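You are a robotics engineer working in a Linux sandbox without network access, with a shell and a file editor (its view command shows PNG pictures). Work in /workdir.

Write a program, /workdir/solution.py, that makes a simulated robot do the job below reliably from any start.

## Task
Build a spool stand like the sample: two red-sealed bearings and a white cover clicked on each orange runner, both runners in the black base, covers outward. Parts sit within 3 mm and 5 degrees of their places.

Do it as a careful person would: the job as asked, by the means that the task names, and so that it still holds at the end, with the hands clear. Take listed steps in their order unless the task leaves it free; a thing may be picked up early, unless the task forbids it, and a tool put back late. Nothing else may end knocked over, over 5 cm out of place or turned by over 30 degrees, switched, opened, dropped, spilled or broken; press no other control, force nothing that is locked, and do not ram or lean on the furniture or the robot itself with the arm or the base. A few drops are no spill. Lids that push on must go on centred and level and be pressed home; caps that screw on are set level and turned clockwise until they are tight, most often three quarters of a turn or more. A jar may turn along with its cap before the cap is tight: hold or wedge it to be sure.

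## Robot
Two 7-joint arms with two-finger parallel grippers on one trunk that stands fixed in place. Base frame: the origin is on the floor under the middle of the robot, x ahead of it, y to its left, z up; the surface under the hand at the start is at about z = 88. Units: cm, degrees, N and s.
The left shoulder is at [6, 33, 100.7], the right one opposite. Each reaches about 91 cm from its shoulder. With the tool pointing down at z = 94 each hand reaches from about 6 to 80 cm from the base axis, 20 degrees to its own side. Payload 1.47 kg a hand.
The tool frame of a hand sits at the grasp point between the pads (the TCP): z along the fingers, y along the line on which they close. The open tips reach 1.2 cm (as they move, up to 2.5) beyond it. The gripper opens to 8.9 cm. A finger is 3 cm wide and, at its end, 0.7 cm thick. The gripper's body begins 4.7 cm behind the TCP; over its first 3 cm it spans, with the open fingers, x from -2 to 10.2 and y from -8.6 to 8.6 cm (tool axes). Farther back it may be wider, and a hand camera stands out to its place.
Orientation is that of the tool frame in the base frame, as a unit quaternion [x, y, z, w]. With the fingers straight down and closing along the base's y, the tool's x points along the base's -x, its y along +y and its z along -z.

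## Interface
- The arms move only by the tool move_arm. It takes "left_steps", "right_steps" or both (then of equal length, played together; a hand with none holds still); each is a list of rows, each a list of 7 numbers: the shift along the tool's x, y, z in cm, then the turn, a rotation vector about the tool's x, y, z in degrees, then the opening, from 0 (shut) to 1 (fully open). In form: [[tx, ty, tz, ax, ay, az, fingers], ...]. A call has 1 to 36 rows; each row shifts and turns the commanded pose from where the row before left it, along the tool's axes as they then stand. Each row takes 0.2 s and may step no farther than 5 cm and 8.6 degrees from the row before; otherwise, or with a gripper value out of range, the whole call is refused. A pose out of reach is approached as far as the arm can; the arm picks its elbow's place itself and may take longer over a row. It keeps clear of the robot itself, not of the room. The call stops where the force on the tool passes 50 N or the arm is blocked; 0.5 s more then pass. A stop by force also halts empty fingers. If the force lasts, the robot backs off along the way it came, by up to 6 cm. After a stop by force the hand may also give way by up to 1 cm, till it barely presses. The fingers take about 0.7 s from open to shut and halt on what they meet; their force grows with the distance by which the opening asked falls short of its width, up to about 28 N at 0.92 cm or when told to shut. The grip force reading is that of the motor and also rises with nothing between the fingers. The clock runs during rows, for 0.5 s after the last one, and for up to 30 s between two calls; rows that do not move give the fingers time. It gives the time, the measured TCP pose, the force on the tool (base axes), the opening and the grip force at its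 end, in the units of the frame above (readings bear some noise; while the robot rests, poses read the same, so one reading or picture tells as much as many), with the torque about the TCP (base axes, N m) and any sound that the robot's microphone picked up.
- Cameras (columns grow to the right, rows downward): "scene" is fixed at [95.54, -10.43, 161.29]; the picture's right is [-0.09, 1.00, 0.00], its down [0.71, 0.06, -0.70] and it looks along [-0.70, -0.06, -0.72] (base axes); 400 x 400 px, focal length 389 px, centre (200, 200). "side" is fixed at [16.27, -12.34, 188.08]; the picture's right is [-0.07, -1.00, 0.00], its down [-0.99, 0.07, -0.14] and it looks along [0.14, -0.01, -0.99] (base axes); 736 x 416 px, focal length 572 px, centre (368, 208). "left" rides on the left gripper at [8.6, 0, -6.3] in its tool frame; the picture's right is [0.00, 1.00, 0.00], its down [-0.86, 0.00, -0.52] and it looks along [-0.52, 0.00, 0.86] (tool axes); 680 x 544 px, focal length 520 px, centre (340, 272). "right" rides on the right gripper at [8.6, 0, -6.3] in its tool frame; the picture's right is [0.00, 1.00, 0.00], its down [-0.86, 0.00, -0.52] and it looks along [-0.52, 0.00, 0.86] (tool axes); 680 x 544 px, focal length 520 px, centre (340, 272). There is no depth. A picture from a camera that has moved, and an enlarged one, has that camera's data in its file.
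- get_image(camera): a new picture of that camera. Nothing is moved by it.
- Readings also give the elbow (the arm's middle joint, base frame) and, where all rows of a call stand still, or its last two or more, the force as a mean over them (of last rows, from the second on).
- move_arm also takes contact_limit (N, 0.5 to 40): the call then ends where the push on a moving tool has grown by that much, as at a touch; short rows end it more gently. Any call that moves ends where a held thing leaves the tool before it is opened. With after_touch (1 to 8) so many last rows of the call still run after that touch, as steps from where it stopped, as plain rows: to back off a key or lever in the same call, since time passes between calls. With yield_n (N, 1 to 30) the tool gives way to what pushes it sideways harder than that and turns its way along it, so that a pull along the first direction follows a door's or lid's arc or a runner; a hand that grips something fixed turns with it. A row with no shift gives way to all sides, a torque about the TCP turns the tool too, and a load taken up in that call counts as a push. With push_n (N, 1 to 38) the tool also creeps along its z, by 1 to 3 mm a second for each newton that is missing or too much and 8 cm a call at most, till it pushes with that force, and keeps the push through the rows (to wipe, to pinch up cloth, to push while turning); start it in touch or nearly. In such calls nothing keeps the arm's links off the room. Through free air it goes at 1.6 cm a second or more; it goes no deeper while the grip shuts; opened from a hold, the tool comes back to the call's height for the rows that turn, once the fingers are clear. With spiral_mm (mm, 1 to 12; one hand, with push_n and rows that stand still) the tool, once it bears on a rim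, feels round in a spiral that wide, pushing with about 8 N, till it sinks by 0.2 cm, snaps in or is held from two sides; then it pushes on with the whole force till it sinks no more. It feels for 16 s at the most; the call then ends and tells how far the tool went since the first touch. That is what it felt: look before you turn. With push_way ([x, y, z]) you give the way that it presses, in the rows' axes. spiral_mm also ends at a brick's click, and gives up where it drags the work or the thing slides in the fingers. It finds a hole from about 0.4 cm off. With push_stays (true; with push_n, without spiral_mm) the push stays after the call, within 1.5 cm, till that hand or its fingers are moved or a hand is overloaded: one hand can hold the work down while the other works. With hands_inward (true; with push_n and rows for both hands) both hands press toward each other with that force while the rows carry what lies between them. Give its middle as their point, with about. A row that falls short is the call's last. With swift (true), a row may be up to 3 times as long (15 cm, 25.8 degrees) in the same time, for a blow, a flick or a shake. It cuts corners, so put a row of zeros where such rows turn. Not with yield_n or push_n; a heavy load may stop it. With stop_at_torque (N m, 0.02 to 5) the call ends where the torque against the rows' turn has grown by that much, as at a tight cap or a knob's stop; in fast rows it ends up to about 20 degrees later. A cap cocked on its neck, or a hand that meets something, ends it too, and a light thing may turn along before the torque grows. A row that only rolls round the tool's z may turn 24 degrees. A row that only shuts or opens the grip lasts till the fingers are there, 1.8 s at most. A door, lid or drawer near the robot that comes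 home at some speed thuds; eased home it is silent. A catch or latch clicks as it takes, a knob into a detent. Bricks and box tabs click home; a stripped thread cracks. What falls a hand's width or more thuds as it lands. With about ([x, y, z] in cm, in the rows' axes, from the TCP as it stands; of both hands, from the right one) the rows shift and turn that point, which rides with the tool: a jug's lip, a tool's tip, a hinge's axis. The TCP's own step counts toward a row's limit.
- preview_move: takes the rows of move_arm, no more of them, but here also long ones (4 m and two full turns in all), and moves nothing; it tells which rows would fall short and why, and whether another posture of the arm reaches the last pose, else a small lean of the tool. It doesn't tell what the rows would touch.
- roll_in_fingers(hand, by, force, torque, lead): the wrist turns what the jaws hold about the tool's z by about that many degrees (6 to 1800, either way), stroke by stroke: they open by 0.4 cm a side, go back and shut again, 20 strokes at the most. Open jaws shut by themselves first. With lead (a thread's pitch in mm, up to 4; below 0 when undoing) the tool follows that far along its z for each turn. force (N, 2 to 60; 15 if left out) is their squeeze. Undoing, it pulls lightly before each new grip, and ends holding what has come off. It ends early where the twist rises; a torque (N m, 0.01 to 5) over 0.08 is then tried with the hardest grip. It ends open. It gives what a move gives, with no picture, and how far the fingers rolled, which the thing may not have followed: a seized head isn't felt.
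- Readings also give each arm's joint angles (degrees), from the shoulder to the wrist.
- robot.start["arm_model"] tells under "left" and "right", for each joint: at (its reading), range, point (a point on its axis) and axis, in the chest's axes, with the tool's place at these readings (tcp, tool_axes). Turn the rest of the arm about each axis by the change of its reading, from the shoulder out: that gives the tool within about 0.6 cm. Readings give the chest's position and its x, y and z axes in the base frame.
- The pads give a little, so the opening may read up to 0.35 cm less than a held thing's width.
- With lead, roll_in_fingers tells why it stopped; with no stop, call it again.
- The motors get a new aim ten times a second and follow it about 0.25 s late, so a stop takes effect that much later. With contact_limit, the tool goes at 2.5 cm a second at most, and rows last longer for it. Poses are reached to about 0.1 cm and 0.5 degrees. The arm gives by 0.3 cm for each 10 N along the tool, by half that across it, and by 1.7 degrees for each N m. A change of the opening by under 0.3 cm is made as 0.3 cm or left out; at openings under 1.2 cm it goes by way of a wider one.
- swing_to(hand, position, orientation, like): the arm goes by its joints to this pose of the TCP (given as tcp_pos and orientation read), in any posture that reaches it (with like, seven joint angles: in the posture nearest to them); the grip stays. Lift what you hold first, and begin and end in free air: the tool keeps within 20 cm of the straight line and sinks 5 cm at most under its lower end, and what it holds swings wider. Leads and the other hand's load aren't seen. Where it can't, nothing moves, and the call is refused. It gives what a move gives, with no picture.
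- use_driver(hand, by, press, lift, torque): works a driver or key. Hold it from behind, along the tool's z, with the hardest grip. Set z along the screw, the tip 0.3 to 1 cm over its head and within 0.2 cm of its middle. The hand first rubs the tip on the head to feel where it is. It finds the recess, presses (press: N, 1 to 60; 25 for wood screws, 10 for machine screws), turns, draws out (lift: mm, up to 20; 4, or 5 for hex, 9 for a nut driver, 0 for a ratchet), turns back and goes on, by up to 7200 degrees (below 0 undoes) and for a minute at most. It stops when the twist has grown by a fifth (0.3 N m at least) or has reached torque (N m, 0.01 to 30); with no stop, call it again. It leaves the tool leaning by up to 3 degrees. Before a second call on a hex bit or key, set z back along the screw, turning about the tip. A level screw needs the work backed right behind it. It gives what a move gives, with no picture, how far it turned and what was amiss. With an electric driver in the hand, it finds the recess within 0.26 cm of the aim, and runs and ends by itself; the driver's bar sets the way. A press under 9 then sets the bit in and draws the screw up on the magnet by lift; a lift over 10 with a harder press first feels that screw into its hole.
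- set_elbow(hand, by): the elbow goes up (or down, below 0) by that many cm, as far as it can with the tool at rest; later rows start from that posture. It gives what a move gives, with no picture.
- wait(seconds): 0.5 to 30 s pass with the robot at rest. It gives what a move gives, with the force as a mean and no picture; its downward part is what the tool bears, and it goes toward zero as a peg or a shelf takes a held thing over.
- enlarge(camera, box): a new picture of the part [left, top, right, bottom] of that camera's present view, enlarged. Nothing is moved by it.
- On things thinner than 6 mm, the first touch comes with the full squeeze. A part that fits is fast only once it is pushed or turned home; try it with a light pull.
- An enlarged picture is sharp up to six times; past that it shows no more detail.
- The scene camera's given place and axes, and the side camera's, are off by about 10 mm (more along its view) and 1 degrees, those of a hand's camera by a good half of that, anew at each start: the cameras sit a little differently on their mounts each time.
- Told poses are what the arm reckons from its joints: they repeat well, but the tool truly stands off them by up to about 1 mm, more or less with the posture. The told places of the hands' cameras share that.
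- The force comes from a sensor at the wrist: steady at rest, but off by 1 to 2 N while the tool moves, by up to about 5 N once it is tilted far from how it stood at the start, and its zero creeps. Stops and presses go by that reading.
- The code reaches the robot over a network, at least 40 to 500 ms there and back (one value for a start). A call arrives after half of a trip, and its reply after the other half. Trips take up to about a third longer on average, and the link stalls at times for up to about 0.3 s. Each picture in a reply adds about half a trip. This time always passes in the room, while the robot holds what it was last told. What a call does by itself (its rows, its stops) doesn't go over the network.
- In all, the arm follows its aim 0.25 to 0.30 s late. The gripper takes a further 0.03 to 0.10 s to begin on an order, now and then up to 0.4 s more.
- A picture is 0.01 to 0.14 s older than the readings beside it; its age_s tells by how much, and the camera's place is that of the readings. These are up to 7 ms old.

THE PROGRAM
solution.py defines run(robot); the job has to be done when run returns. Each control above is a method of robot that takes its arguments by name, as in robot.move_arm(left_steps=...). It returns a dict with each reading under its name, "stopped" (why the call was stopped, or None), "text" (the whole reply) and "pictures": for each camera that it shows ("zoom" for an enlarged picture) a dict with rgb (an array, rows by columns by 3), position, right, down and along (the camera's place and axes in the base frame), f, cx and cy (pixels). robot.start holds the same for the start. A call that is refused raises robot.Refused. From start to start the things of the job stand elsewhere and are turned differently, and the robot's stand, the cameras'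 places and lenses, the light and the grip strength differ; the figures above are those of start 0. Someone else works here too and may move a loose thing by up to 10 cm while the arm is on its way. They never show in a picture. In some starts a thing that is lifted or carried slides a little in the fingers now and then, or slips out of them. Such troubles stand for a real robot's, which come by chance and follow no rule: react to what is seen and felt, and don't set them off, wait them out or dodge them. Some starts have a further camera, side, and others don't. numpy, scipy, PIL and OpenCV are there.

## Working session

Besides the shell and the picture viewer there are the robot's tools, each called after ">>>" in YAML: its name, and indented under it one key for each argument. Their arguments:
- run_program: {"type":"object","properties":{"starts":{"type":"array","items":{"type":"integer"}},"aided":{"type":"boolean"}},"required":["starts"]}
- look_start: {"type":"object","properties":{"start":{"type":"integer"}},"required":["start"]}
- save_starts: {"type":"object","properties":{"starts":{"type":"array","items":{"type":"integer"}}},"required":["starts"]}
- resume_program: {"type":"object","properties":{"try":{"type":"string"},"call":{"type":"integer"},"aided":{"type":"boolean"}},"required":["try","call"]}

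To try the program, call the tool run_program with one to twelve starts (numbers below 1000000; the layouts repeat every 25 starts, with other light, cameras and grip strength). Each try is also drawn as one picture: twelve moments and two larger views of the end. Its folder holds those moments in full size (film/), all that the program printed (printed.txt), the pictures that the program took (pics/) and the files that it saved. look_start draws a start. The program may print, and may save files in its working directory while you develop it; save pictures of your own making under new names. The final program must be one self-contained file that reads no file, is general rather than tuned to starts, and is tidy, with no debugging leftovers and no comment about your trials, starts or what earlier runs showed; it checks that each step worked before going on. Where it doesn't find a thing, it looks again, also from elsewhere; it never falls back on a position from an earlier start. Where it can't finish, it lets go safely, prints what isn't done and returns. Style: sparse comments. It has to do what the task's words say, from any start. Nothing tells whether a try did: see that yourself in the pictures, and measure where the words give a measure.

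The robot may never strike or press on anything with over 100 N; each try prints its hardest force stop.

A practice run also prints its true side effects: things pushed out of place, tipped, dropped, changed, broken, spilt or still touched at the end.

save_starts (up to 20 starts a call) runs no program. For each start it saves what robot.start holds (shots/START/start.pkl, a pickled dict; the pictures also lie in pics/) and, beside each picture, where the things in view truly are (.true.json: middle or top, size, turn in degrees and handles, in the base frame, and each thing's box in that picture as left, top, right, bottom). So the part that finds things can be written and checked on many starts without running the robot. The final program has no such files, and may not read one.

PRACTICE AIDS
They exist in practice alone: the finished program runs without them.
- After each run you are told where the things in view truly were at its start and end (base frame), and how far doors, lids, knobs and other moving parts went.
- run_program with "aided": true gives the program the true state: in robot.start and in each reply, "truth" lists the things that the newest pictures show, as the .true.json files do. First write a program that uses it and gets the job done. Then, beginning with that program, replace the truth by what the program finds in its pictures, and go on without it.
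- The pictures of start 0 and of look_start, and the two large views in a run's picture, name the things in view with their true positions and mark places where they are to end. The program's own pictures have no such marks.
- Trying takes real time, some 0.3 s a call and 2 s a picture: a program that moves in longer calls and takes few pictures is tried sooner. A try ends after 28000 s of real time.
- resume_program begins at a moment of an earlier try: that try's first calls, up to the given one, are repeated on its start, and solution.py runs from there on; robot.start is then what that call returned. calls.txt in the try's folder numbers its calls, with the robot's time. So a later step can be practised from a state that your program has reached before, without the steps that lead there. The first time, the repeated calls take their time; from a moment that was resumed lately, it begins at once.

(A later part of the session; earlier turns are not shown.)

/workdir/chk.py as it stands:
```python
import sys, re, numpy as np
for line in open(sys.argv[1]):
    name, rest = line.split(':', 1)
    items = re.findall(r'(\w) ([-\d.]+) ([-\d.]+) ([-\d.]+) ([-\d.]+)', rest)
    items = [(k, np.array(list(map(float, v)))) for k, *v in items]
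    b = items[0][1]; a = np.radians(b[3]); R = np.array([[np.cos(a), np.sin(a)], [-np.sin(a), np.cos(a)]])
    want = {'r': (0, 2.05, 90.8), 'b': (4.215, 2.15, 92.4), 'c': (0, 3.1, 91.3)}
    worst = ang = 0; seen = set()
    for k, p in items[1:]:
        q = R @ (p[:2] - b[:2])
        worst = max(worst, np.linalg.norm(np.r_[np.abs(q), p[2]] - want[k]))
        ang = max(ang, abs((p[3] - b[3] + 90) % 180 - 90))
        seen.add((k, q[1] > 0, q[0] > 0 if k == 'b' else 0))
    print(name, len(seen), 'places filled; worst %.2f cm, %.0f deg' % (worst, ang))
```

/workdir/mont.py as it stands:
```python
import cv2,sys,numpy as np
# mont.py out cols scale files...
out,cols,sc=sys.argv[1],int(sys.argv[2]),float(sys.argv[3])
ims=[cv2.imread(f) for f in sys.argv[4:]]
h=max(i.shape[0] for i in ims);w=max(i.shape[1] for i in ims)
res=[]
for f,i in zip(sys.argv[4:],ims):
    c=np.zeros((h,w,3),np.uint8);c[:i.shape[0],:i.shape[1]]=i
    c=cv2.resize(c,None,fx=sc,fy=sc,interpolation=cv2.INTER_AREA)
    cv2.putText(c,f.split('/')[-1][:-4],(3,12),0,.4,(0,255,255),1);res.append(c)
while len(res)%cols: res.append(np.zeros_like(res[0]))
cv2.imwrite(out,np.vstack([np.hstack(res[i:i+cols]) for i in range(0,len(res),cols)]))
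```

View /workdir/runs/037_start6021/film.png

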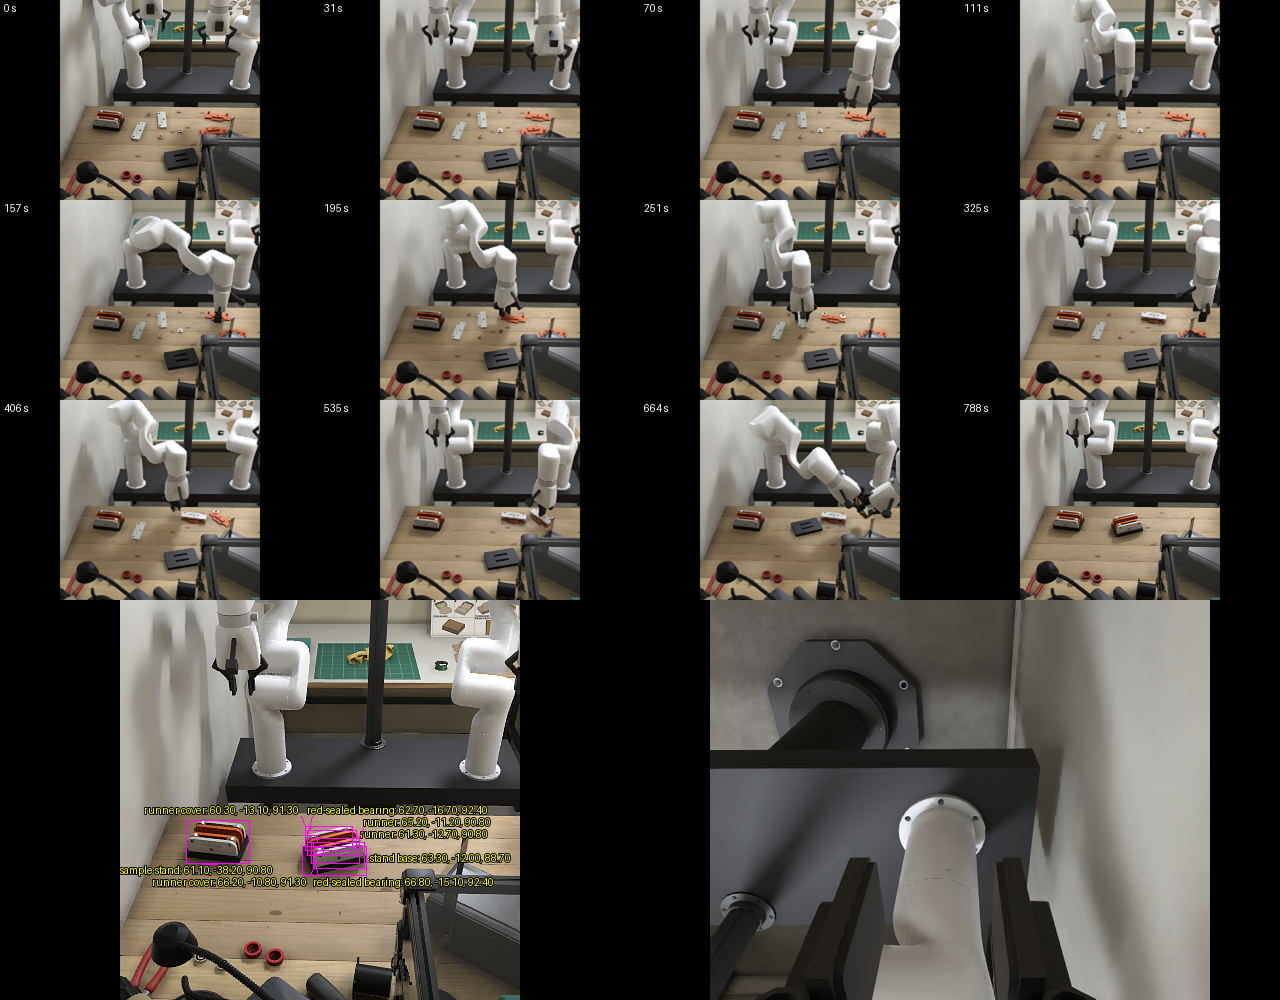

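>>> run_program:
  starts: [6024,6025,6026,6027,6028,6029,6030,6031,6032,6033,6034,6035]
  aided: false

```text
start 6024: the program ran to its end; ended at 742 s after 322 calls; force stops 0; side effects: none; picture: runs/038_start6024/film.png
truly, at the start (base frame, cm): stand base middle [72.3, -9.7, 88.7], turned -7.0 degrees; runner middle [55.5, 14.1, 89.1], turned -82.0 degrees; red-sealed bearing middle [61.0, -3.1, 88.3], turned -98.0 degrees; red-sealed bearing middle [61.5, -12.1, 88.3], turned -38.0 degrees; runner middle [66.6, 9.4, 89.1], turned -110.0 degrees; red-sealed bearing middle [51.4, -18.7, 88.3], turned 55.0 degrees; red-sealed bearing middle [64.9, -18.4, 88.3], turned 166.0 degrees; runner cover middle [56.3, -28.2, 88.5], turned -117.0 degrees; runner cover middle [71.6, -24.9, 88.5], turned 113.0 degrees
truly, at the end (base frame, cm): stand base middle [63.3, -11.8, 88.7], turned -7.0 degrees; runner middle [63.5, -9.8, 90.8], turned 173.0 degrees; red-sealed bearing middle [67.7, -10.2, 92.4], turned -6.0 degrees; red-sealed bearing middle [59.4, -9.2, 92.4], turned 173.0 degrees; runner middle [63.1, -13.9, 90.8], turned -7.0 degrees; red-sealed bearing middle [67.2, -14.5, 92.4], turned 173.0 degrees; red-sealed bearing middle [58.9, -13.5, 92.4], turned 173.0 degrees; runner cover middle [63.7, -8.7, 91.3], turned 173.0 degrees; runner cover middle [62.9, -14.9, 91.3], turned -7.0 degrees; blue plug middle [54.7, 44.9, 88.5], turned -90.0 degrees
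truly, parts that move: printer door turns from 0 (shut) to 100 (open) degrees: 57.1 at the start, 57.1 to 57.1 on the way, 57.1 at the end; spares case latch slides from 0 (shut) to 26 (open) mm: 0 at the start, 0 to 0 on the way, 0 at the end; spares case lid turns from 0 (shut) to 96 (open) degrees: -0 at the start, -0 to -0 on the way, -0 at the end; bit case lid turns from 0 (shut) to 110 (open) degrees: -0 at the start, -0 to -0 on the way, -0 at the end; black screwdriver trigger slides from 0 (shut) to 5 (open) mm: -0 at the start, -0 to -0 on the way, -0 at the end

start 6025: the program ran to its end; ended at 636 s after 323 calls; force stops 0; side effects: none; picture: runs/038_start6025/film.png
truly, at the start (base frame, cm): stand base middle [40.3, -16.2, 88.7], turned 86.0 degrees; runner middle [29.6, -0.4, 89.1], turned -116.0 degrees; red-sealed bearing middle [31.6, -43.3, 88.3], turned 8.0 degrees; red-sealed bearing middle [27.3, 17.2, 88.3], turned 62.0 degrees; runner middle [44.8, 10.0, 89.1], turned -91.0 degrees; red-sealed bearing middle [37.9, -1.5, 88.3], turned -121.0 degrees; red-sealed bearing middle [29.1, -14.8, 88.3], turned 55.0 degrees; runner cover middle [28.6, -24.6, 88.5], turned 41.0 degrees; runner cover middle [54.6, -18.4, 88.5], turned -14.0 degrees; spares case latch middle [55.6, 17.0, 96.5], slid to 0.0 (shut 0.0, open 2.6); spares case lid middle [61.6, 12.7, 97.7], turned to -0.0 degrees (shut 0.0, open 96.0); sample stand middle [40.7, -47.0, 90.8], turned -110.0 degrees; spares case middle [61.4, 12.9, 92.4], turned -125.0 degrees; printer door middle [74.3, -2.1, 105.3], turned to 57.1 degrees (shut 0.0, open 100.0); black fan duct middle [71.6, -9.7, 90.2], turned -99.0 degrees; ball bearing middle [66.3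, -40.4, 88.3], turned -90.0 degrees
truly, at the end (base frame, cm): stand base middle [40.4, -16.2, 88.7], turned 86.0 degrees; runner middle [38.3, -16.0, 90.8], turned -94.0 degrees; red-sealed bearing middle [42.8, -12.1, 92.4], turned 99.0 degrees; red-sealed bearing middle [42.2, -20.5, 92.4], turned -94.0 degrees; runner middle [42.4, -16.3, 90.8], turned 86.0 degrees; red-sealed bearing middle [38.5, -11.8, 92.4], turned -94.0 degrees; red-sealed bearing middle [37.9, -20.2, 92.4], turned 86.0 degrees; runner cover middle [43.5, -16.4, 91.3], turned 86.0 degrees; runner cover middle [37.3, -16.0, 91.3], turned -94.0 degrees; sample stand middle [40.7, -47.0, 90.8], turned -110.0 degrees; spares case latch middle [55.6, 17.0, 96.5], slid to 0.0 (shut 0.0, open 2.6); steel parts dish middle [63.5, 36.5, 90.1], turned -90.0 degrees; spares case lid middle [61.6, 12.7, 97.7], turned to -0.0 degrees (shut 0.0, open 96.0); printed pulley middle [64.5, -31.2, 88.5], turned -90.0 degrees; spares case middle [61.4, 12.9, 92.4], turned -125.0 degrees; ball bearing middle [66.3, -40.4, 88.3], turned -90.0 degrees
truly, parts that move: spares case latch slides from 0 (shut) to 26 (open) mm: 0 at the start, 0 to 0 on the way, 0 at the end; spares case lid turns from 0 (shut) to 96 (open) degrees: -0 at the start, -0 to -0 on the way, -0 at the end; printer door turns from 0 (shut) to 100 (open) degrees: 57.1 at the start, 57.1 to 57.1 on the way, 57.1 at the end; bit case lid turns from 0 (shut) to 110 (open) degrees: -0 at the start, -0 to -0 on the way, -0 at the end

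start 6026: the program ran to its end; ended at 629 s after 296 calls; force stops 0; side effects: none; picture: runs/038_start6026/film.png
truly, at the start (base frame, cm): stand base middle [67.1, -10.5, 88.7], turned -150.0 degrees; runner middle [53.5, 0.9, 89.1], turned 64.0 degrees; red-sealed bearing middle [54.5, -9.3, 88.3], turned -112.0 degrees; red-sealed bearing middle [82.0, -1.3, 88.3], turned -41.0 degrees; runner middle [63.0, 7.6, 89.1], turned -88.0 degrees; red-sealed bearing middle [49.1, -15.2, 88.3], turned 158.0 degrees; red-sealed bearing middle [69.3, 8.0, 88.3], turned 156.0 degrees; runner cover middle [54.1, -27.1, 88.5], turned -105.0 degrees; runner cover middle [67.8, -28.0, 88.5], turned 33.0 degrees; sample stand middle [60.9, -42.9, 90.8], turned -119.0 degrees
truly, at the end (base frame, cm): stand base middle [67.4, -10.6, 88.7], turned -151.0 degrees; runner middle [66.4, -8.8, 90.8], turned -151.0 degrees; red-sealed bearing middle [70.0, -6.6, 92.4], turned 29.0 degrees; red-sealed bearing middle [72.1, -10.4, 92.4], turned 29.0 degrees; runner middle [68.4, -12.4, 90.8], turned 29.0 degrees; red-sealed bearing middle [62.7, -10.8, 92.4], turned 29.0 degrees; red-sealed bearing middle [64.8, -14.6, 92.4], turned 29.0 degrees; runner cover middle [65.8, -7.9, 91.3], turned -151.0 degrees; runner cover middle [68.9, -13.3, 91.3], turned 29.0 degrees; blue plug middle [54.6, 49.9, 88.5], turned -90.0 degrees; sample stand middle [60.9, -42.9, 90.8], turned -119.0 degrees
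truly, parts that move: spares case latch slides from 0 (shut) to 26 (open) mm: 0 at the start, 0 to 0 on the way, 0 at the end; spares case lid turns from 0 (shut) to 96 (open) degrees: -0 at the start, -0 to -0 on the way, -0 at the end; printer door turns from 0 (shut) to 100 (open) degrees: 57.1 at the start, 57.1 to 57.1 on the way, 57.1 at the end

start 6027: the program ran to its end; ended at 607 s after 281 calls; force stops 0; side effects: none; picture: runs/038_start6027/film.png
truly, at the start (base frame, cm): stand base middle [53.0, -19.1, 88.7], turned -1.0 degrees; runner middle [33.6, 19.6, 89.1], turned -127.0 degrees; red-sealed bearing middle [33.7, -18.5, 88.3], turned 28.0 degrees; red-sealed bearing middle [49.3, 2.9, 88.3], turned 44.0 degrees; runner middle [45.4, 13.3, 89.1], turned -108.0 degrees; red-sealed bearing middle [39.6, -18.3, 88.3], turned 5.0 degrees; red-sealed bearing middle [39.1, 2.9, 88.3], turned 96.0 degrees; runner cover middle [42.4, -3.9, 88.5], turned -7.0 degrees; runner cover middle [57.8, -6.5, 88.5], turned -3.0 degrees; sample stand middle [39.6, -39.4, 90.8], turned -146.0 degrees; spares case latch middle [60.6, 22.0, 96.5], slid to 0.0 (shut 0.0, open 2.6); spares case lid middle [66.6, 17.7, 97.7], turned to -0.0 degrees (shut 0.0, open 96.0); spares case middle [66.4, 17.9, 92.4], turned -125.0 degrees; printer door middle [79.3, 2.9, 105.3], turned to 57.1 degrees (shut 0.0, open 100.0)
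truly, at the end (base frame, cm): stand base middle [53.2, -19.0, 88.7], turned -1.0 degrees; runner middle [53.2, -16.9, 90.8], turned 179.0 degrees; red-sealed bearing middle [49.0, -21.0, 92.4], turned -1.0 degrees; red-sealed bearing middle [49.0, -16.8, 92.4], turned -1.0 degrees; runner middle [53.2, -21.0, 90.8], turned -1.0 degrees; red-sealed bearing middle [57.4, -21.2, 92.4], turned 179.0 degrees; red-sealed bearing middle [57.4, -16.9, 92.4], turned 179.0 degrees; runner cover middle [53.2, -15.9, 91.3], turned 179.0 degrees; runner cover middle [53.2, -22.1, 91.3], turned -1.0 degrees; sample stand middle [39.6, -39.4, 90.8], turned -146.0 degrees; blue plug middle [34.7, 49.9, 88.5], turned -90.0 degrees; spares case lid middle [66.6, 17.7, 97.7], turned to -0.0 degrees (shut 0.0, open 96.0)
truly, parts that move: spares case latch slides from 0 (shut) to 26 (open) mm: 0 at the start, 0 to 0 on the way, 0 at the end; spares case lid turns from 0 (shut) to 96 (open) degrees: -0 at the start, -0 to -0 on the way, -0 at the end; printer door turns from 0 (shut) to 100 (open) degrees: 57.1 at the start, 57.1 to 57.1 on the way, 57.1 at the end; lamp key slides from 0 (shut) to 2 (open) mm: -0 at the start, -0 to -0 on the way, -0 at the end
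Setback: the left hand missed a bearing.

start 6028: the program ran to its end; ended at 711 s after 344 calls; force stops 0; side effects: none; picture: runs/038_start6028/film.png
truly, at the start (base frame, cm): stand base middle [70.1, -9.0, 88.7], turned -17.0 degrees; runner middle [55.2, -0.7, 89.1], turned 179.0 degrees; red-sealed bearing middle [49.2, -12.0, 88.3], turned 30.0 degrees; red-sealed bearing middle [76.6, -20.0, 88.3], turned 12.0 degrees; runner middle [65.6, 10.1, 89.1], turned -109.0 degrees; red-sealed bearing middle [53.2, 13.3, 88.3], turned -118.0 degrees; red-sealed bearing middle [56.0, -27.4, 88.3], turned 63.0 degrees; runner cover middle [72.4, -25.5, 88.5], turned -2.0 degrees; runner cover middle [62.7, -22.7, 88.5], turned -90.0 degrees
truly, at the end (base frame, cm): stand base middle [63.0, -11.8, 88.7], turned -17.0 degrees; runner middle [62.4, -13.8, 90.8], turned -17.0 degrees; red-sealed bearing middle [66.4, -15.1, 92.4], turned 163.0 degrees; red-sealed bearing middle [67.7, -11.0, 92.4], turned -17.0 degrees; runner middle [63.6, -9.9, 90.8], turned 163.0 degrees; red-sealed bearing middle [58.4, -12.6, 92.4], turned -17.0 degrees; red-sealed bearing middle [59.6, -8.5, 92.4], turned 163.0 degrees; runner cover middle [63.9, -8.8, 91.3], turned 163.0 degrees; runner cover middle [62.1, -14.8, 91.3], turned -17.0 degrees; blue plug middle [54.6, 49.9, 88.5], turned -90.0 degrees
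truly, parts that move: spares case latch slides from 0 (shut) to 26 (open) mm: 0 at the start, 0 to 0 on the way, 0 at the end; spares case lid turns from 0 (shut) to 96 (open) degrees: -0 at the start, -0 to -0 on the way, -0 at the end; printer door turns from 0 (shut) to 100 (open) degrees: 57.1 at the start, 57.1 to 57.1 on the way, 57.1 at the end; lamp key slides from 0 (shut) to 2 (open) mm: -0 at the start, -0 to -0 on the way, -0 at the end; black screwdriver trigger slides from 0 (shut) to 5 (open) mm: -0 at the start, -0 to -0 on the way, -0 at the end
Setback: a bearing slipped out of the right hand.

start 6029: the program ran to its end; ended at 743 s after 337 calls; force stops 0; side effects: none; picture: runs/038_start6029/film.png
truly, at the start (base frame, cm): stand base middle [60.4, -9.8, 88.7], turned -90.0 degrees; runner middle [36.1, 5.4, 89.1], turned -111.0 degrees; red-sealed bearing middle [49.0, -24.6, 88.3], turned 96.0 degrees; red-sealed bearing middle [47.3, -29.0, 88.3], turned 169.0 degrees; runner middle [47.9, 10.6, 89.1], turned -86.0 degrees; red-sealed bearing middle [47.8, -8.9, 88.3], turned 117.0 degrees; red-sealed bearing middle [53.0, 0.1, 88.3], turned -50.0 degrees; runner cover middle [34.5, -21.7, 88.5], turned -84.0 degrees; runner cover middle [36.8, -8.2, 88.5], turned -99.0 degrees; spares case latch middle [60.6, 22.0, 96.5], slid to 0.0 (shut 0.0, open 2.6); sample stand middle [43.4, -41.3, 90.8], turned -103.0 degrees; spares case lid middle [66.6, 17.7, 97.7], turned to -0.0 degrees (shut 0.0, open 96.0); spares case middle [66.4, 17.9, 92.4], turned -125.0 degrees; printed pulley middle [69.5, -26.2, 88.5], turned -90.0 degrees
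truly, at the end (base frame, cm): stand base middle [60.6, -9.7, 88.7], turned -90.0 degrees; runner middle [58.6, -9.7, 90.8], turned -90.0 degrees; red-sealed bearing middle [62.8, -13.9, 92.4], turned -90.0 degrees; red-sealed bearing middle [62.8, -5.5, 92.4], turned 90.0 degrees; runner middle [62.7, -9.7, 90.8], turned 90.0 degrees; red-sealed bearing middle [58.5, -5.5, 92.4], turned 91.0 degrees; red-sealed bearing middle [58.5, -13.9, 92.4], turned 91.0 degrees; runner cover middle [63.8, -9.7, 91.3], turned 90.0 degrees; runner cover middle [57.5, -9.7, 91.3], turned -90.0 degrees; sample stand middle [43.4, -41.3, 90.8], turned -103.0 degrees; blue plug middle [34.6, 49.9, 88.5], turned -90.0 degrees; spares case latch middle [60.6, 22.0, 96.5], slid to 0.0 (shut 0.0, open 2.6); spares case lid middle [66.6, 17.7, 97.7], turned to -0.0 degrees (shut 0.0, open 96.0)
truly, parts that move: spares case latch slides from 0 (shut) to 26 (open) mm: 0 at the start, 0 to 0 on the way, 0 at the end; spares case lid turns from 0 (shut) to 96 (open) degrees: -0 at the start, -0 to -0 on the way, -0 at the end; printer door turns from 0 (shut) to 100 (open) degrees: 57.1 at the start, 57.1 to 57.1 on the way, 57.1 at the end
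Setback: a runner slipped out of the right hand.
Setback: a bearing slipped out of the right hand.
Setback: a cover slipped out of the right hand.

start 6030: the program ran to its end; ended at 702 s after 305 calls; force stops 0; side effects: none; picture: runs/038_start6030/film.png
truly, at the start (base frame, cm): stand base middle [80.0, -11.2, 88.7], turned 56.0 degrees; runner middle [56.0, -0.3, 89.1], turned -96.0 degrees; red-sealed bearing middle [54.6, 8.9, 88.3], turned -9.0 degrees; red-sealed bearing middle [70.2, -15.7, 88.3], turned 168.0 degrees; runner middle [62.8, 13.8, 89.1], turned -107.0 degrees; red-sealed bearing middle [65.3, -1.3, 88.3], turned -129.0 degrees; red-sealed bearing middle [56.6, -12.9, 88.3], turned 72.0 degrees; runner cover middle [53.2, -32.3, 88.5], turned -68.0 degrees; runner cover middle [72.4, -24.4, 88.5], turned 157.0 degrees
truly, at the end (base frame, cm): stand base middle [65.2, -18.1, 88.7], turned 55.0 degrees; runner middle [66.9, -19.3, 90.8], turned 55.0 degrees; red-sealed bearing middle [69.3, -15.9, 92.4], turned -125.0 degrees; red-sealed bearing middle [61.0, -20.4, 92.4], turned -125.0 degrees; runner middle [63.4, -16.9, 90.8], turned -125.0 degrees; red-sealed bearing middle [64.6, -22.8, 92.4], turned 55.0 degrees; red-sealed bearing middle [65.7, -13.4, 92.4], turned 56.0 degrees; runner cover middle [62.5, -16.3, 91.3], turned -125.0 degrees; runner cover middle [67.7, -19.9, 91.3], turned 55.0 degrees; sample stand middle [66.9, -41.6, 90.8], turned -123.0 degrees
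truly, parts that move: spares case latch slides from 0 (shut) to 26 (open) mm: 0 at the start, 0 to 0 on the way, 0 at the end; spares case lid turns from 0 (shut) to 96 (open) degrees: -0 at the start, -0 to -0 on the way, -0 at the end; printer door turns from 0 (shut) to 100 (open) degrees: 57.1 at the start, 57.1 to 57.1 on the way, 57.1 at the end; lamp key slides from 0 (shut) to 2 (open) mm: -0 at the start, -0 to -0 on the way, -0 at the end; black screwdriver trigger slides from 0 (shut) to 5 (open) mm: -0 at the start, -0 to -0 on the way, -0 at the end

start 6031: the program ran to its end; ended at 548 s after 266 calls; force stops 1, the hardest at 50 N; side effects: none; picture: runs/038_start6031/film.png
truly, at the start (base frame, cm): stand base middle [48.8, -8.1, 88.7], turned 157.0 degrees; runner middle [33.9, 13.6, 89.1], turned 83.0 degrees; red-sealed bearing middle [48.8, 23.1, 88.3], turned -154.0 degrees; red-sealed bearing middle [33.0, -18.1, 88.3], turned 36.0 degrees; runner middle [45.0, 10.5, 89.1], turned -106.0 degrees; red-sealed bearing middle [38.7, -29.1, 88.3], turned -3.0 degrees; red-sealed bearing middle [33.8, 1.8, 88.3], turned 3.0 degrees; runner cover middle [33.5, -8.9, 88.5], turned 43.0 degrees; runner cover middle [48.2, -23.4, 88.5], turned 27.0 degrees; spares case latch middle [60.6, 22.0, 96.5], slid to 0.0 (shut 0.0, open 2.6); spares case lid middle [66.6, 17.7, 97.7], turned to -0.0 degrees (shut 0.0, open 96.0); sample stand middle [45.0, -39.6, 90.8], turned -110.0 degrees; spares case middle [66.4, 17.9, 92.4], turned -125.0 degrees; printer door middle [79.3, 2.9, 105.3], turned to 57.1 degrees (shut 0.0, open 100.0)
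truly, at the end (base frame, cm): stand base middle [52.1, -14.3, 88.7], turned 157.0 degrees; runner middle [52.9, -12.4, 90.8], turned 157.0 degrees; red-sealed bearing middle [49.1, -10.7, 92.4], turned 157.0 degrees; red-sealed bearing middle [47.4, -14.6, 92.4], turned -23.0 degrees; runner middle [51.3, -16.2, 90.8], turned -23.0 degrees; red-sealed bearing middle [55.1, -18.0, 92.4], turned -23.0 degrees; red-sealed bearing middle [56.8, -14.0, 92.4], turned 157.0 degrees; runner cover middle [53.3, -11.4, 91.3], turned 157.0 degrees; runner cover middle [50.9, -17.2, 91.3], turned -23.0 degrees; sample stand middle [45.0, -39.6, 90.8], turned -110.0 degrees; blue plug middle [34.7, 49.9, 88.5], turned -90.0 degrees; spares case latch middle [60.6, 22.0, 96.5], slid to 0.0 (shut 0.0, open 2.6); spares case lid middle [66.6, 17.7, 97.7], turned to -0.0 degrees (shut 0.0, open 96.0)
truly, parts that move: spares case latch slides from 0 (shut) to 26 (open) mm: 0 at the start, 0 to 0 on the way, 0 at the end; spares case lid turns from 0 (shut) to 96 (open) degrees: -0 at the start, -0 to -0 on the way, -0 at the end; printer door turns from 0 (shut) to 100 (open) degrees: 57.1 at the start, 57.1 to 57.1 on the way, 57.1 at the end; side camera turns from -40 (shut) to 40 (open) degrees: -0 at the start, -0 to -0 on the way, -0 at the end

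start 6032: the program ran to its end; ended at 638 s after 314 calls; force stops 0; side effects: none; picture: runs/038_start6032/film.png
truly, at the start (base frame, cm): stand base middle [77.2, -11.7, 88.7], turned -98.0 degrees; runner middle [53.8, -8.7, 89.1], turned -108.0 degrees; red-sealed bearing middle [63.8, -20.6, 88.3], turned -38.0 degrees; red-sealed bearing middle [67.3, -15.8, 88.3], turned -44.0 degrees; runner middle [64.0, -6.3, 89.1], turned -103.0 degrees; red-sealed bearing middle [56.3, 15.6, 88.3], turned 51.0 degrees; red-sealed bearing middle [65.6, 12.7, 88.3], turned -105.0 degrees; runner cover middle [54.8, -22.3, 88.5], turned 177.0 degrees; runner cover middle [64.2, -33.0, 88.5], turned -176.0 degrees
truly, at the end (base frame, cm): stand base middle [65.3, -17.9, 88.7], turned -98.0 degrees; runner middle [63.2, -17.6, 90.8], turned -98.0 degrees; red-sealed bearing middle [62.5, -21.7, 92.4], turned 82.0 degrees; red-sealed bearing middle [63.7, -13.4, 92.4], turned -98.0 degrees; runner middle [67.3, -18.2, 90.8], turned 82.0 degrees; red-sealed bearing middle [66.8, -22.3, 92.4], turned -98.0 degrees; red-sealed bearing middle [68.0, -14.0, 92.4], turned 82.0 degrees; runner cover middle [62.2, -17.4, 91.3], turned -98.0 degrees; runner cover middle [68.4, -18.3, 91.3], turned 82.0 degrees; blue plug middle [54.7, 44.9, 88.5], turned -90.0 degrees
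truly, parts that move: printer door turns from 0 (shut) to 100 (open) degrees: 57.1 at the start, 57.1 to 57.1 on the way, 57.1 at the end; spares case latch slides from 0 (shut) to 26 (open) mm: 0 at the start, 0 to 0 on the way, 0 at the end; spares case lid turns from 0 (shut) to 96 (open) degrees: -0 at the start, -0 to -0 on the way, -0 at the end; black screwdriver trigger slides from 0 (shut) to 5 (open) mm: -0 at the start, -0 to -0 on the way, -0 at the end
Setback: the right hand missed a bearing.

start 6033: the program ran to its end; ended at 731 s after 325 calls; force stops 1, the hardest at 50 N; side effects: none; picture: runs/038_start6033/film.png
truly, at the start (base frame, cm): stand base middle [68.3, -8.3, 88.7], turned -6.0 degrees; runner middle [55.9, 10.2, 89.1], turned -100.0 degrees; red-sealed bearing middle [55.6, -4.1, 88.3], turned 67.0 degrees; red-sealed bearing middle [65.5, -22.5, 88.3], turned -140.0 degrees; runner middle [69.4, 10.7, 89.1], turned -100.0 degrees; red-sealed bearing middle [68.5, -34.3, 88.3], turned -32.0 degrees; red-sealed bearing middle [55.0, -9.6, 88.3], turned 102.0 degrees; runner cover middle [56.6, -21.3, 88.5], turned -87.0 degrees; runner cover middle [76.1, -22.8, 88.5], turned -100.0 degrees; sample stand middle [58.5, -39.9, 90.8], turned -116.0 degrees
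truly, at the end (base frame, cm): stand base middle [63.1, -11.9, 88.7], turned -5.0 degrees; runner middle [63.3, -9.8, 90.8], turned 175.0 degrees; red-sealed bearing middle [67.5, -10.1, 92.4], turned -5.0 degrees; red-sealed bearing middle [58.7, -13.6, 92.4], turned -5.0 degrees; runner middle [62.8, -14.0, 90.8], turned -5.0 degrees; red-sealed bearing middle [67.0, -14.4, 92.4], turned 175.0 degrees; red-sealed bearing middle [59.1, -9.3, 92.4], turned -5.0 degrees; runner cover middle [63.4, -8.8, 91.3], turned 175.0 degrees; runner cover middle [62.7, -15.0, 91.3], turned -5.0 degrees; sample stand middle [58.5, -39.9, 90.8], turned -116.0 degrees
truly, parts that move: spares case latch slides from 0 (shut) to 26 (open) mm: 0 at the start, 0 to 0 on the way, 0 at the end; spares case lid turns from 0 (shut) to 96 (open) degrees: -0 at the start, -0 to -0 on the way, -0 at the end; printer door turns from 0 (shut) to 100 (open) degrees: 57.1 at the start, 57.1 to 57.1 on the way, 57.1 at the end; lamp key slides from 0 (shut) to 2 (open) mm: -0 at the start, -0 to -0 on the way, -0 at the end

start 6034: the program ran to its end; ended at 646 s after 313 calls; force stops 0; side effects: none; picture: runs/038_start6034/film.png
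truly, at the start (base frame, cm): stand base middle [51.2, -6.5, 88.7], turned 57.0 degrees; runner middle [35.4, 15.9, 89.1], turned 73.0 degrees; red-sealed bearing middle [37.4, -10.1, 88.3], turned 62.0 degrees; red-sealed bearing middle [38.7, -3.6, 88.3], turned -101.0 degrees; runner middle [47.6, 13.6, 89.1], turned -75.0 degrees; red-sealed bearing middle [38.0, 1.2, 88.3], turned 158.0 degrees; red-sealed bearing middle [57.0, -19.0, 88.3], turned 125.0 degrees; runner cover middle [34.2, -24.8, 88.5], turned -73.0 degrees; runner cover middle [45.4, -25.1, 88.5], turned 116.0 degrees; spares case latch middle [60.6, 22.0, 96.5], slid to 0.0 (shut 0.0, open 2.6); spares case lid middle [66.6, 17.7, 97.7], turned to -0.0 degrees (shut 0.0, open 96.0); sample stand middle [47.1, -41.9, 90.8], turned -125.0 degrees; spares case middle [66.4, 17.9, 92.4], turned -125.0 degrees; printer door middle [79.3, 2.9, 105.3], turned to 57.1 degrees (shut 0.0, open 100.0)
truly, at the end (base frame, cm): stand base middle [51.2, -6.5, 88.7], turned 57.0 degrees; runner middle [49.5, -5.4, 90.8], turned -123.0 degrees; red-sealed bearing middle [50.8, -11.2, 92.4], turned 58.0 degrees; red-sealed bearing middle [47.2, -8.8, 92.4], turned 57.0 degrees; runner middle [53.0, -7.6, 90.8], turned 57.0 degrees; red-sealed bearing middle [51.7, -1.8, 92.4], turned 57.0 degrees; red-sealed bearing middle [55.3, -4.1, 92.4], turned -123.0 degrees; runner cover middle [48.6, -4.8, 91.3], turned -123.0 degrees; runner cover middle [53.9, -8.2, 91.3], turned 57.0 degrees; blue plug middle [34.6, 49.9, 88.5], turned -90.0 degrees; sample stand middle [47.1, -41.9, 90.8], turned -125.0 degrees; spares case latch middle [60.6, 22.0, 96.5], slid to 0.0 (shut 0.0, open 2.6); spares case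 lid middle [66.6, 17.7, 97.7], turned to -0.0 degrees (shut 0.0, open 96.0)
truly, parts that move: spares case latch slides from 0 (shut) to 26 (open) mm: 0 at the start, 0 to 0 on the way, 0 at the end; spares case lid turns from 0 (shut) to 96 (open) degrees: -0 at the start, -0 to -0 on the way, -0 at the end; printer door turns from 0 (shut) to 100 (open) degrees: 57.1 at the start, 57.1 to 57.1 on the way, 57.1 at the end; black screwdriver trigger slides from 0 (shut) to 5 (open) mm: -0 at the start, -0 to -0 on the way, -0 at the end

start 6035: the program ran to its end; ended at 739 s after 331 calls; force stops 0; side effects: none; picture: runs/038_start6035/film.png
truly, at the start (base frame, cm): stand base middle [68.0, -7.0, 88.7], turned -90.0 degrees; runner middle [79.9, -4.3, 89.1], turned 87.0 degrees; red-sealed bearing middle [70.1, -20.4, 88.3], turned 159.0 degrees; red-sealed bearing middle [64.1, 17.9, 88.3], turned -20.0 degrees; runner middle [57.8, 1.8, 89.1], turned -90.0 degrees; red-sealed bearing middle [57.0, -8.4, 88.3], turned -169.0 degrees; red-sealed bearing middle [52.5, -15.1, 88.3], turned -139.0 degrees; runner cover middle [53.6, -26.5, 88.5], turned -84.0 degrees; runner cover middle [62.3, -22.4, 88.5], turned 66.0 degrees
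truly, at the end (base frame, cm): stand base middle [65.2, -18.0, 88.7], turned -89.0 degrees; runner middle [63.1, -18.0, 90.8], turned -89.0 degrees; red-sealed bearing middle [62.9, -13.8, 92.4], turned 91.0 degrees; red-sealed bearing middle [63.0, -22.2, 92.4], turned 91.0 degrees; runner middle [67.2, -17.9, 90.8], turned 91.0 degrees; red-sealed bearing middle [67.4, -22.1, 92.4], turned 91.0 degrees; red-sealed bearing middle [67.2, -13.7, 92.4], turned 91.0 degrees; runner cover middle [68.3, -17.9, 91.3], turned 91.0 degrees; runner cover middle [62.0, -18.0, 91.3], turned -89.0 degrees
truly, parts that move: spares case latch slides from 0 (shut) to 26 (open) mm: 0 at the start, 0 to 0 on the way, 0 at the end; spares case lid turns from 0 (shut) to 96 (open) degrees: -0 at the start, -0 to -0 on the way, -0 at the end; printer door turns from 0 (shut) to 100 (open) degrees: 57.1 at the start, 57.1 to 57.1 on the way, 57.1 at the end; lamp key slides from 0 (shut) to 2 (open) mm: -0 at the start, -0 to -0 on the way, -0 at the end; black screwdriver trigger slides from 0 (shut) to 5 (open) mm: -0 at the start, -0 to -0 on the way, -0 at the end
```

```bash
cd /workdir && cat > v/e038.txt <<'E'
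6024: s 63.3 -11.8 88.7 -7 r 63.5 -9.8 90.8 173 b 67.7 -10.2 92.4 -6 b 59.4 -9.2 92.4 173 r 63.1 -13.9 90.8 -7 b 67.2 -14.5 92.4 173 b 58.9 -13.5 92.4 173 c 63.7 -8.7 91.3 173 c 62.9 -14.9 91.3 -7
6025: s 40.4 -16.2 88.7 86 r 38.3 -16.0 90.8 -94 b 42.8 -12.1 92.4 99 b 42.2 -20.5 92.4 -94 r 42.4 -16.3 90.8 86 b 38.5 -11.8 92.4 -94 b 37.9 -20.2 92.4 86 c 43.5 -16.4 91.3 86 c 37.3 -16.0 91.3 -94
6026: s 67.4 -10.6 88.7 -151 r 66.4 -8.8 90.8 -151 b 70.0 -6.6 92.4 29 b 72.1 -10.4 92.4 29 r 68.4 -12.4 90.8 29 b 62.7 -10.8 92.4 29 b 64.8 -14.6 92.4 29 c 65.8 -7.9 91.3 -151 c 68.9 -13.3 91.3 29
6027: s 53.2 -19.0 88.7 -1 r 53.2 -16.9 90.8 179 b 49.0 -21.0 92.4 -1 b 49.0 -16.8 92.4 -1 r 53.2 -21.0 90.8 -1 b 57.4 -21.2 92.4 179 b 57.4 -16.9 92.4 179 c 53.2 -15.9 91.3 179 c 53.2 -22.1 91.3 -1
6028: s 63.0 -11.8 88.7 -17 r 62.4 -13.8 90.8 -17 b 66.4 -15.1 92.4 163 b 67.7 -11.0 92.4 -17 r 63.6 -9.9 90.8 163 b 58.4 -12.6 92.4 -17 b 59.6 -8.5 92.4 163 c 63.9 -8.8 91.3 163 c 62.1 -14.8 91.3 -17
6029: s 60.6 -9.7 88.7 -90 r 58.6 -9.7 90.8 -90 b 62.8 -13.9 92.4 -90 b 62.8 -5.5 92.4 90 r 62.7 -9.7 90.8 90 b 58.5 -5.5 92.4 91 b 58.5 -13.9 92.4 91 c 63.8 -9.7 91.3 90 c 57.5 -9.7 91.3 -90
6030: s 65.2 -18.1 88.7 55 r 66.9 -19.3 90.8 55 b 69.3 -15.9 92.4 -125 b 61.0 -20.4 92.4 -125 r 63.4 -16.9 90.8 -125 b 64.6 -22.8 92.4 55 b 65.7 -13.4 92.4 56 c 62.5 -16.3 91.3 -125 c 67.7 -19.9 91.3 55
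6031: s 52.1 -14.3 88.7 157 r 52.9 -12.4 90.8 157 b 49.1 -10.7 92.4 157 b 47.4 -14.6 92.4 -23 r 51.3 -16.2 90.8 -23 b 55.1 -18.0 92.4 -23 b 56.8 -14.0 92.4 157 c 53.3 -11.4 91.3 157 c 50.9 -17.2 91.3 -23
6032: s 65.3 -17.9 88.7 -98 r 63.2 -17.6 90.8 -98 b 62.5 -21.7 92.4 82 b 63.7 -13.4 92.4 -98 r 67.3 -18.2 90.8 82 b 66.8 -22.3 92.4 -98 b 68.0 -14.0 92.4 82 c 62.2 -17.4 91.3 -98 c 68.4 -18.3 91.3 82
6033: s 63.1 -11.9 88.7 -5 r 63.3 -9.8 90.8 175 b 67.5 -10.1 92.4 -5 b 58.7 -13.6 92.4 -5 r 62.8 -14.0 90.8 -5 b 67.0 -14.4 92.4 175 b 59.1 -9.3 92.4 -5 c 63.4 -8.8 91.3 175 c 62.7 -15.0 91.3 -5
6034: s 51.2 -6.5 88.7 57 r 49.5 -5.4 90.8 -123 b 50.8 -11.2 92.4 58 b 47.2 -8.8 92.4 57 r 53.0 -7.6 90.8 57 b 51.7 -1.8 92.4 57 b 55.3 -4.1 92.4 -123 c 48.6 -4.8 91.3 -123 c 53.9 -8.2 91.3 57
6035: s 65.2 -18.0 88.7 -89 r 63.1 -18.0 90.8 -89 b 62.9 -13.8 92.4 91 b 63.0 -22.2 92.4 91 r 67.2 -17.9 90.8 91 b 67.4 -22.1 92.4 91 b 67.2 -13.7 92.4 91 c 68.3 -17.9 91.3 91 c 62.0 -18.0 91.3 -89
E
python chk.py v/e038.txt
for s in 6031 6033; do grep -vE "^[0-9]+ [0-9.]+ s [a-z_]+$" runs/038_start$s/calls.txt | head; head -5 runs/038_start$s/printed.txt; done
grep -n "def press" -A14 src/c_arm.py; ls runs/038_start6025/pics | grep png | sort -n | tail -4
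cat runs/03[78]_start*/printed.txt | grep Setback | sort | uniq -c; grep -l "slipped" runs/03[78]_start*/printed.txt | wc -l; cmp solution.py runs/038_start6035/solution.py && cmp solution.py runs/037_start6012/solution.py && echo same
```

```text
6024 8 places filled; worst 0.09 cm, 1 deg
6025 8 places filled; worst 0.08 cm, 13 deg
6026 8 places filled; worst 0.10 cm, 0 deg
6027 8 places filled; worst 0.09 cm, 0 deg
6028 8 places filled; worst 0.06 cm, 0 deg
6029 8 places filled; worst 0.10 cm, 1 deg
6030 8 places filled; worst 0.16 cm, 1 deg
6031 8 places filled; worst 0.08 cm, 0 deg
6032 8 places filled; worst 0.11 cm, 0 deg
6033 8 places filled; worst 0.13 cm, 0 deg
6034 8 places filled; worst 0.12 cm, 1 deg
6035 8 places filled; worst 0.13 cm, 0 deg
282:    def press(self, pace):
283-        """Pushes along the fingers, harder and harder, until something snaps."""
284-        start = self.aim
285-        for force in (18, 28, 40):
286-            self.move(start @ shift(z=3.0), pace, touch=force)
287-            if self.link.snapped:
288-                return
289-
290-    def back_off(self, distance):
291-        self.move(self.aim @ shift(z=-distance), pace=1.5)
292-
293-    def set_opening(self, opening):
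294-        opening = float(np.clip(opening, 0, FULL_OPENING))
295-        if abs(opening - self.asked_opening) > 0.05:
296-            self.asked_opening = opening
353_right.png
354_right.png
357_right.png
364_right.png
      1 Setback: a bearing has moved.
      5 Setback: a bearing slipped out of the right hand.
      3 Setback: a cover slipped out of the right hand.
      2 Setback: a runner has moved.
      1 Setback: a runner slipped out of the right hand.
      2 Setback: the left hand missed a bearing.
      1 Setback: the right hand missed a bearing.
6
same
```

```bash
cd /workdir && P=runs/038_start6025/pics; python mont.py v/m.png 2 1.0 $P/357_right.png $P/364_right.png; ls $P | grep png | sort -n | tail -14 | tr '\n' ' '; ls runs/038_start6031/film runs/038_start6033/film | tr '\n' ' '; grep -l "STOP\|passed 50\|overload" runs/03[3-6]_start*/log.txt | head; grep -n "stopped" src/z_dev.py src/c_arm.py
```

```text
303_right.png 312_right.png 313_right.png 315_right.png 323_right.png 329_left.png 336_left.png 340_left.png 343_left.png 344_right.png 353_right.png 354_right.png 357_right.png 364_right.png runs/038_start6031/film: 00_0s.png 01_27s.png 02_55s.png 03_88s.png 04_113s.png 05_153s.png 06_198s.png 07_232s.png 08_298s.png 09_371s.png 10_438s.png 11_548s.png  runs/038_start6033/film: 00_0s.png 01_29s.png 02_62s.png 03_104s.png 04_150s.png 05_190s.png 06_240s.png 07_300s.png 08_375s.png 09_495s.png 10_617s.png 11_731s.png src/z_dev.py:23:                ex = {a: v for a, v in r.items() if not a.startswith(('left', 'right', 'chest', 'stopped')) and a not in ('text', 'pictures', 'truth', 'time', 'stops so far')}
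src/z_dev.py:24:                st = r['stopped'] or ''
src/z_dev.py:30:                if not r['stopped'] and any(w in r['text'] for w in ('short', 'commanded')): print('      TEXT', [l[:260] for l in r['text'].split('\n') if 'short' in l or 'commanded' in l or 'reach' in l])
src/c_arm.py:207:            if reply['stopped']:
src/c_arm.py:236:        if not reply['stopped'] and norm(self.read('wrist_force')) > 4:
src/c_arm.py:238:        elif reply['stopped'] or norm(miss[:3, 3]) > 0.25 or norm(rotvec(miss)) > 1.5:
src/c_arm.py:243:        if not touch and (reply['stopped'] or norm(miss[:3, 3]) > 2.5):
src/c_arm.py:266:        if reply['stopped']:
src/c_arm.py:267:            self.fail(pose, 'was stopped')
src/c_arm.py:271:        stopped = self.move(goal, pace, settle, touch=7)['stopped']
src/c_arm.py:272:        if norm((self.pose - goal)[:3, 3]) > (0.3 if stopped else 0.6):
src/c_arm.py:273:            self.fail(goal, 'met something on its way' if stopped else 'fell short')
```

View /workdir/v/m.png

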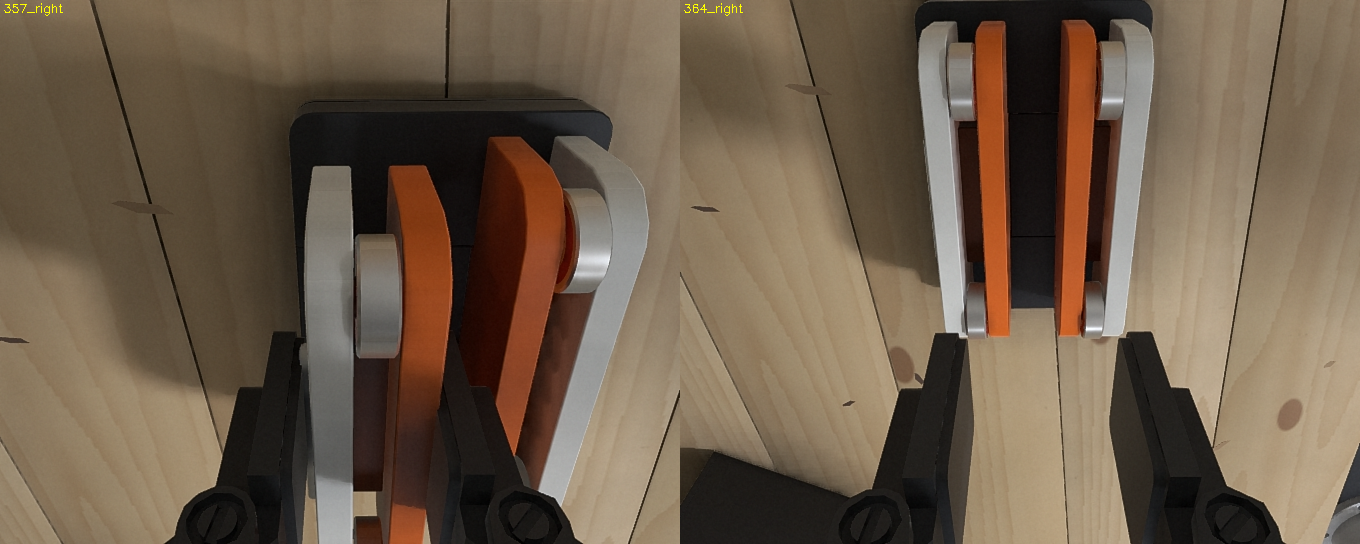

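```bash
cd /workdir && sed -n 24,29p src/z_dev.py | cut -c1-260; grep -hE "^ *#[0-9]+" runs/03[4-6]_start*/log.txt | sed -E 's/.*e-?[0-9]+,[0-9]+ //' | sed -E 's/[0-9.]+//g' | sort | uniq -c | sort -rn | head -12; echo; grep -nE "^\s*#|  # " solution.py | cut -c1-140; grep -nE "print\(" solution.py; head -30 solution.py
```

```text
                st = r['stopped'] or ''
                st = 'TOUCH' if 'as much as was asked' in st else st[:130]
                T = frame(Rotation.from_quat(r[h+'_orientation']).as_matrix(), r[h+'_tcp_pos']); j = r[h+'_joint angles']
                _over[0] = max(_over[0], _chains[h].overhang(np.array(j)) if h == 'right' else -99)
                if any('leant' in a or 'touch' in a for a in ex): _print('LEANT', _n[0], ex)
                print(f"      #{_n[0]} {r['time']} {control[:5]} {h[0]} {_f(T)} F{r[h+'_wrist_force']} w{r[h+'_grip_width']} j7={j[6]:.0f} e{r[h+'_elbow'][1]:.0f},{r[h+'_elbow'][2]:.0f}", k.get('contact_limit', k.get('push_n', '')), st, ex or '')
   8340   
    570  TOUCH 
     66  TOUCH {'heard': 'snap'}
     11  stopped in row  (right hand): the held thing left the tool; the commanded pose is now the measured one 
      6  stopped in row  (left hand): the held thing left the tool; the commanded pose is now the measured one 
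      1  stopped in row  (right hand): the held thing left the tool; the commanded pose is now the measured one {'heard': 'thud'}
      1  stopped in row  (right hand): the force on the tool passed its limit at  N (the readings are from after the stop); the commande {'heard': 'snap'}
      1  stopped in row  (right hand): the force on the tool passed its limit at  N (the readings are from after the stop); the command {'heard': 'snap'}
      1   {'heard': 'thud, thud, thud'}
      1   {'heard': 'thud, thud'}
      1   {'heard': 'thud'}

30:# ---------------------------------------------------------------- poses
80:# ---------------------------------------------------------------- shapes of the parts
81:# Runner and cover: x along the part, y from the edge that meets the base, z out of the lower face.
281:# ---------------------------------------------------------------- seeing
391:        # Linear mixes that vanish on the surroundings, so that shadows do not shift an edge.
458:    # A side face that shows only as a thin strip has two edges that cannot be told apart.
492:    # In shade or gloss a colour is lost; close to the expected place any clear edge will do.
676:# ---------------------------------------------------------------- the arms
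681:CROSSING = 25.5  # how far a hand may go to the side where the other one is parked
1001:# ---------------------------------------------------------------- room on the table
1115:# ---------------------------------------------------------------- grips
1126:        # Leaning fingers meet the part near their lower corner.
1193:# ---------------------------------------------------------------- the job
1226:    # -- travelling
1300:    # -- looking
1560:    # -- picking up and putting down
1807:    # -- where the work is done
1879:    # -- mounting
1997:        # With the runner measured beforehand, the part can be carried low.
2025:    # -- from hand to hand
2121:    # -- setbacks
2185:    # -- the whole
202:        return footprint(apply(self.pose, self.shape.points), 0.5)
1016:def footprint(points, spacing):
1106:        outline = footprint(apply(centre, part.shape.points), 1.2)
1863:        way, _ = max(self.base_lanes(), key=lambda lane: min(relief.room(footprint(lane[1].points, 0.5)).min(), 1.5))
2219:                print(f'Setback: {trouble}.')
2240:        print(f'Not finished, as {trouble}: {builder.left_undone()}.')
"""Builds a spool stand: bearings and a cover on each runner, both runners upright in the base.

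Units are cm, degrees and N. Poses are 4 x 4 matrices in the robot's base frame.
"""
import contextlib
import copy
import functools
import itertools

import cv2
import numpy as np
from scipy import ndimage
from scipy.optimize import least_squares
from scipy.spatial import ConvexHull
from scipy.spatial.distance import cdist
from scipy.spatial.transform import Rotation

inv = np.linalg.inv
norm = np.linalg.norm


class Trouble(Exception):
    """A step did not work."""


class Hindered(Trouble):
    """A hand could not do as it was told."""


# ---------------------------------------------------------------- poses
```

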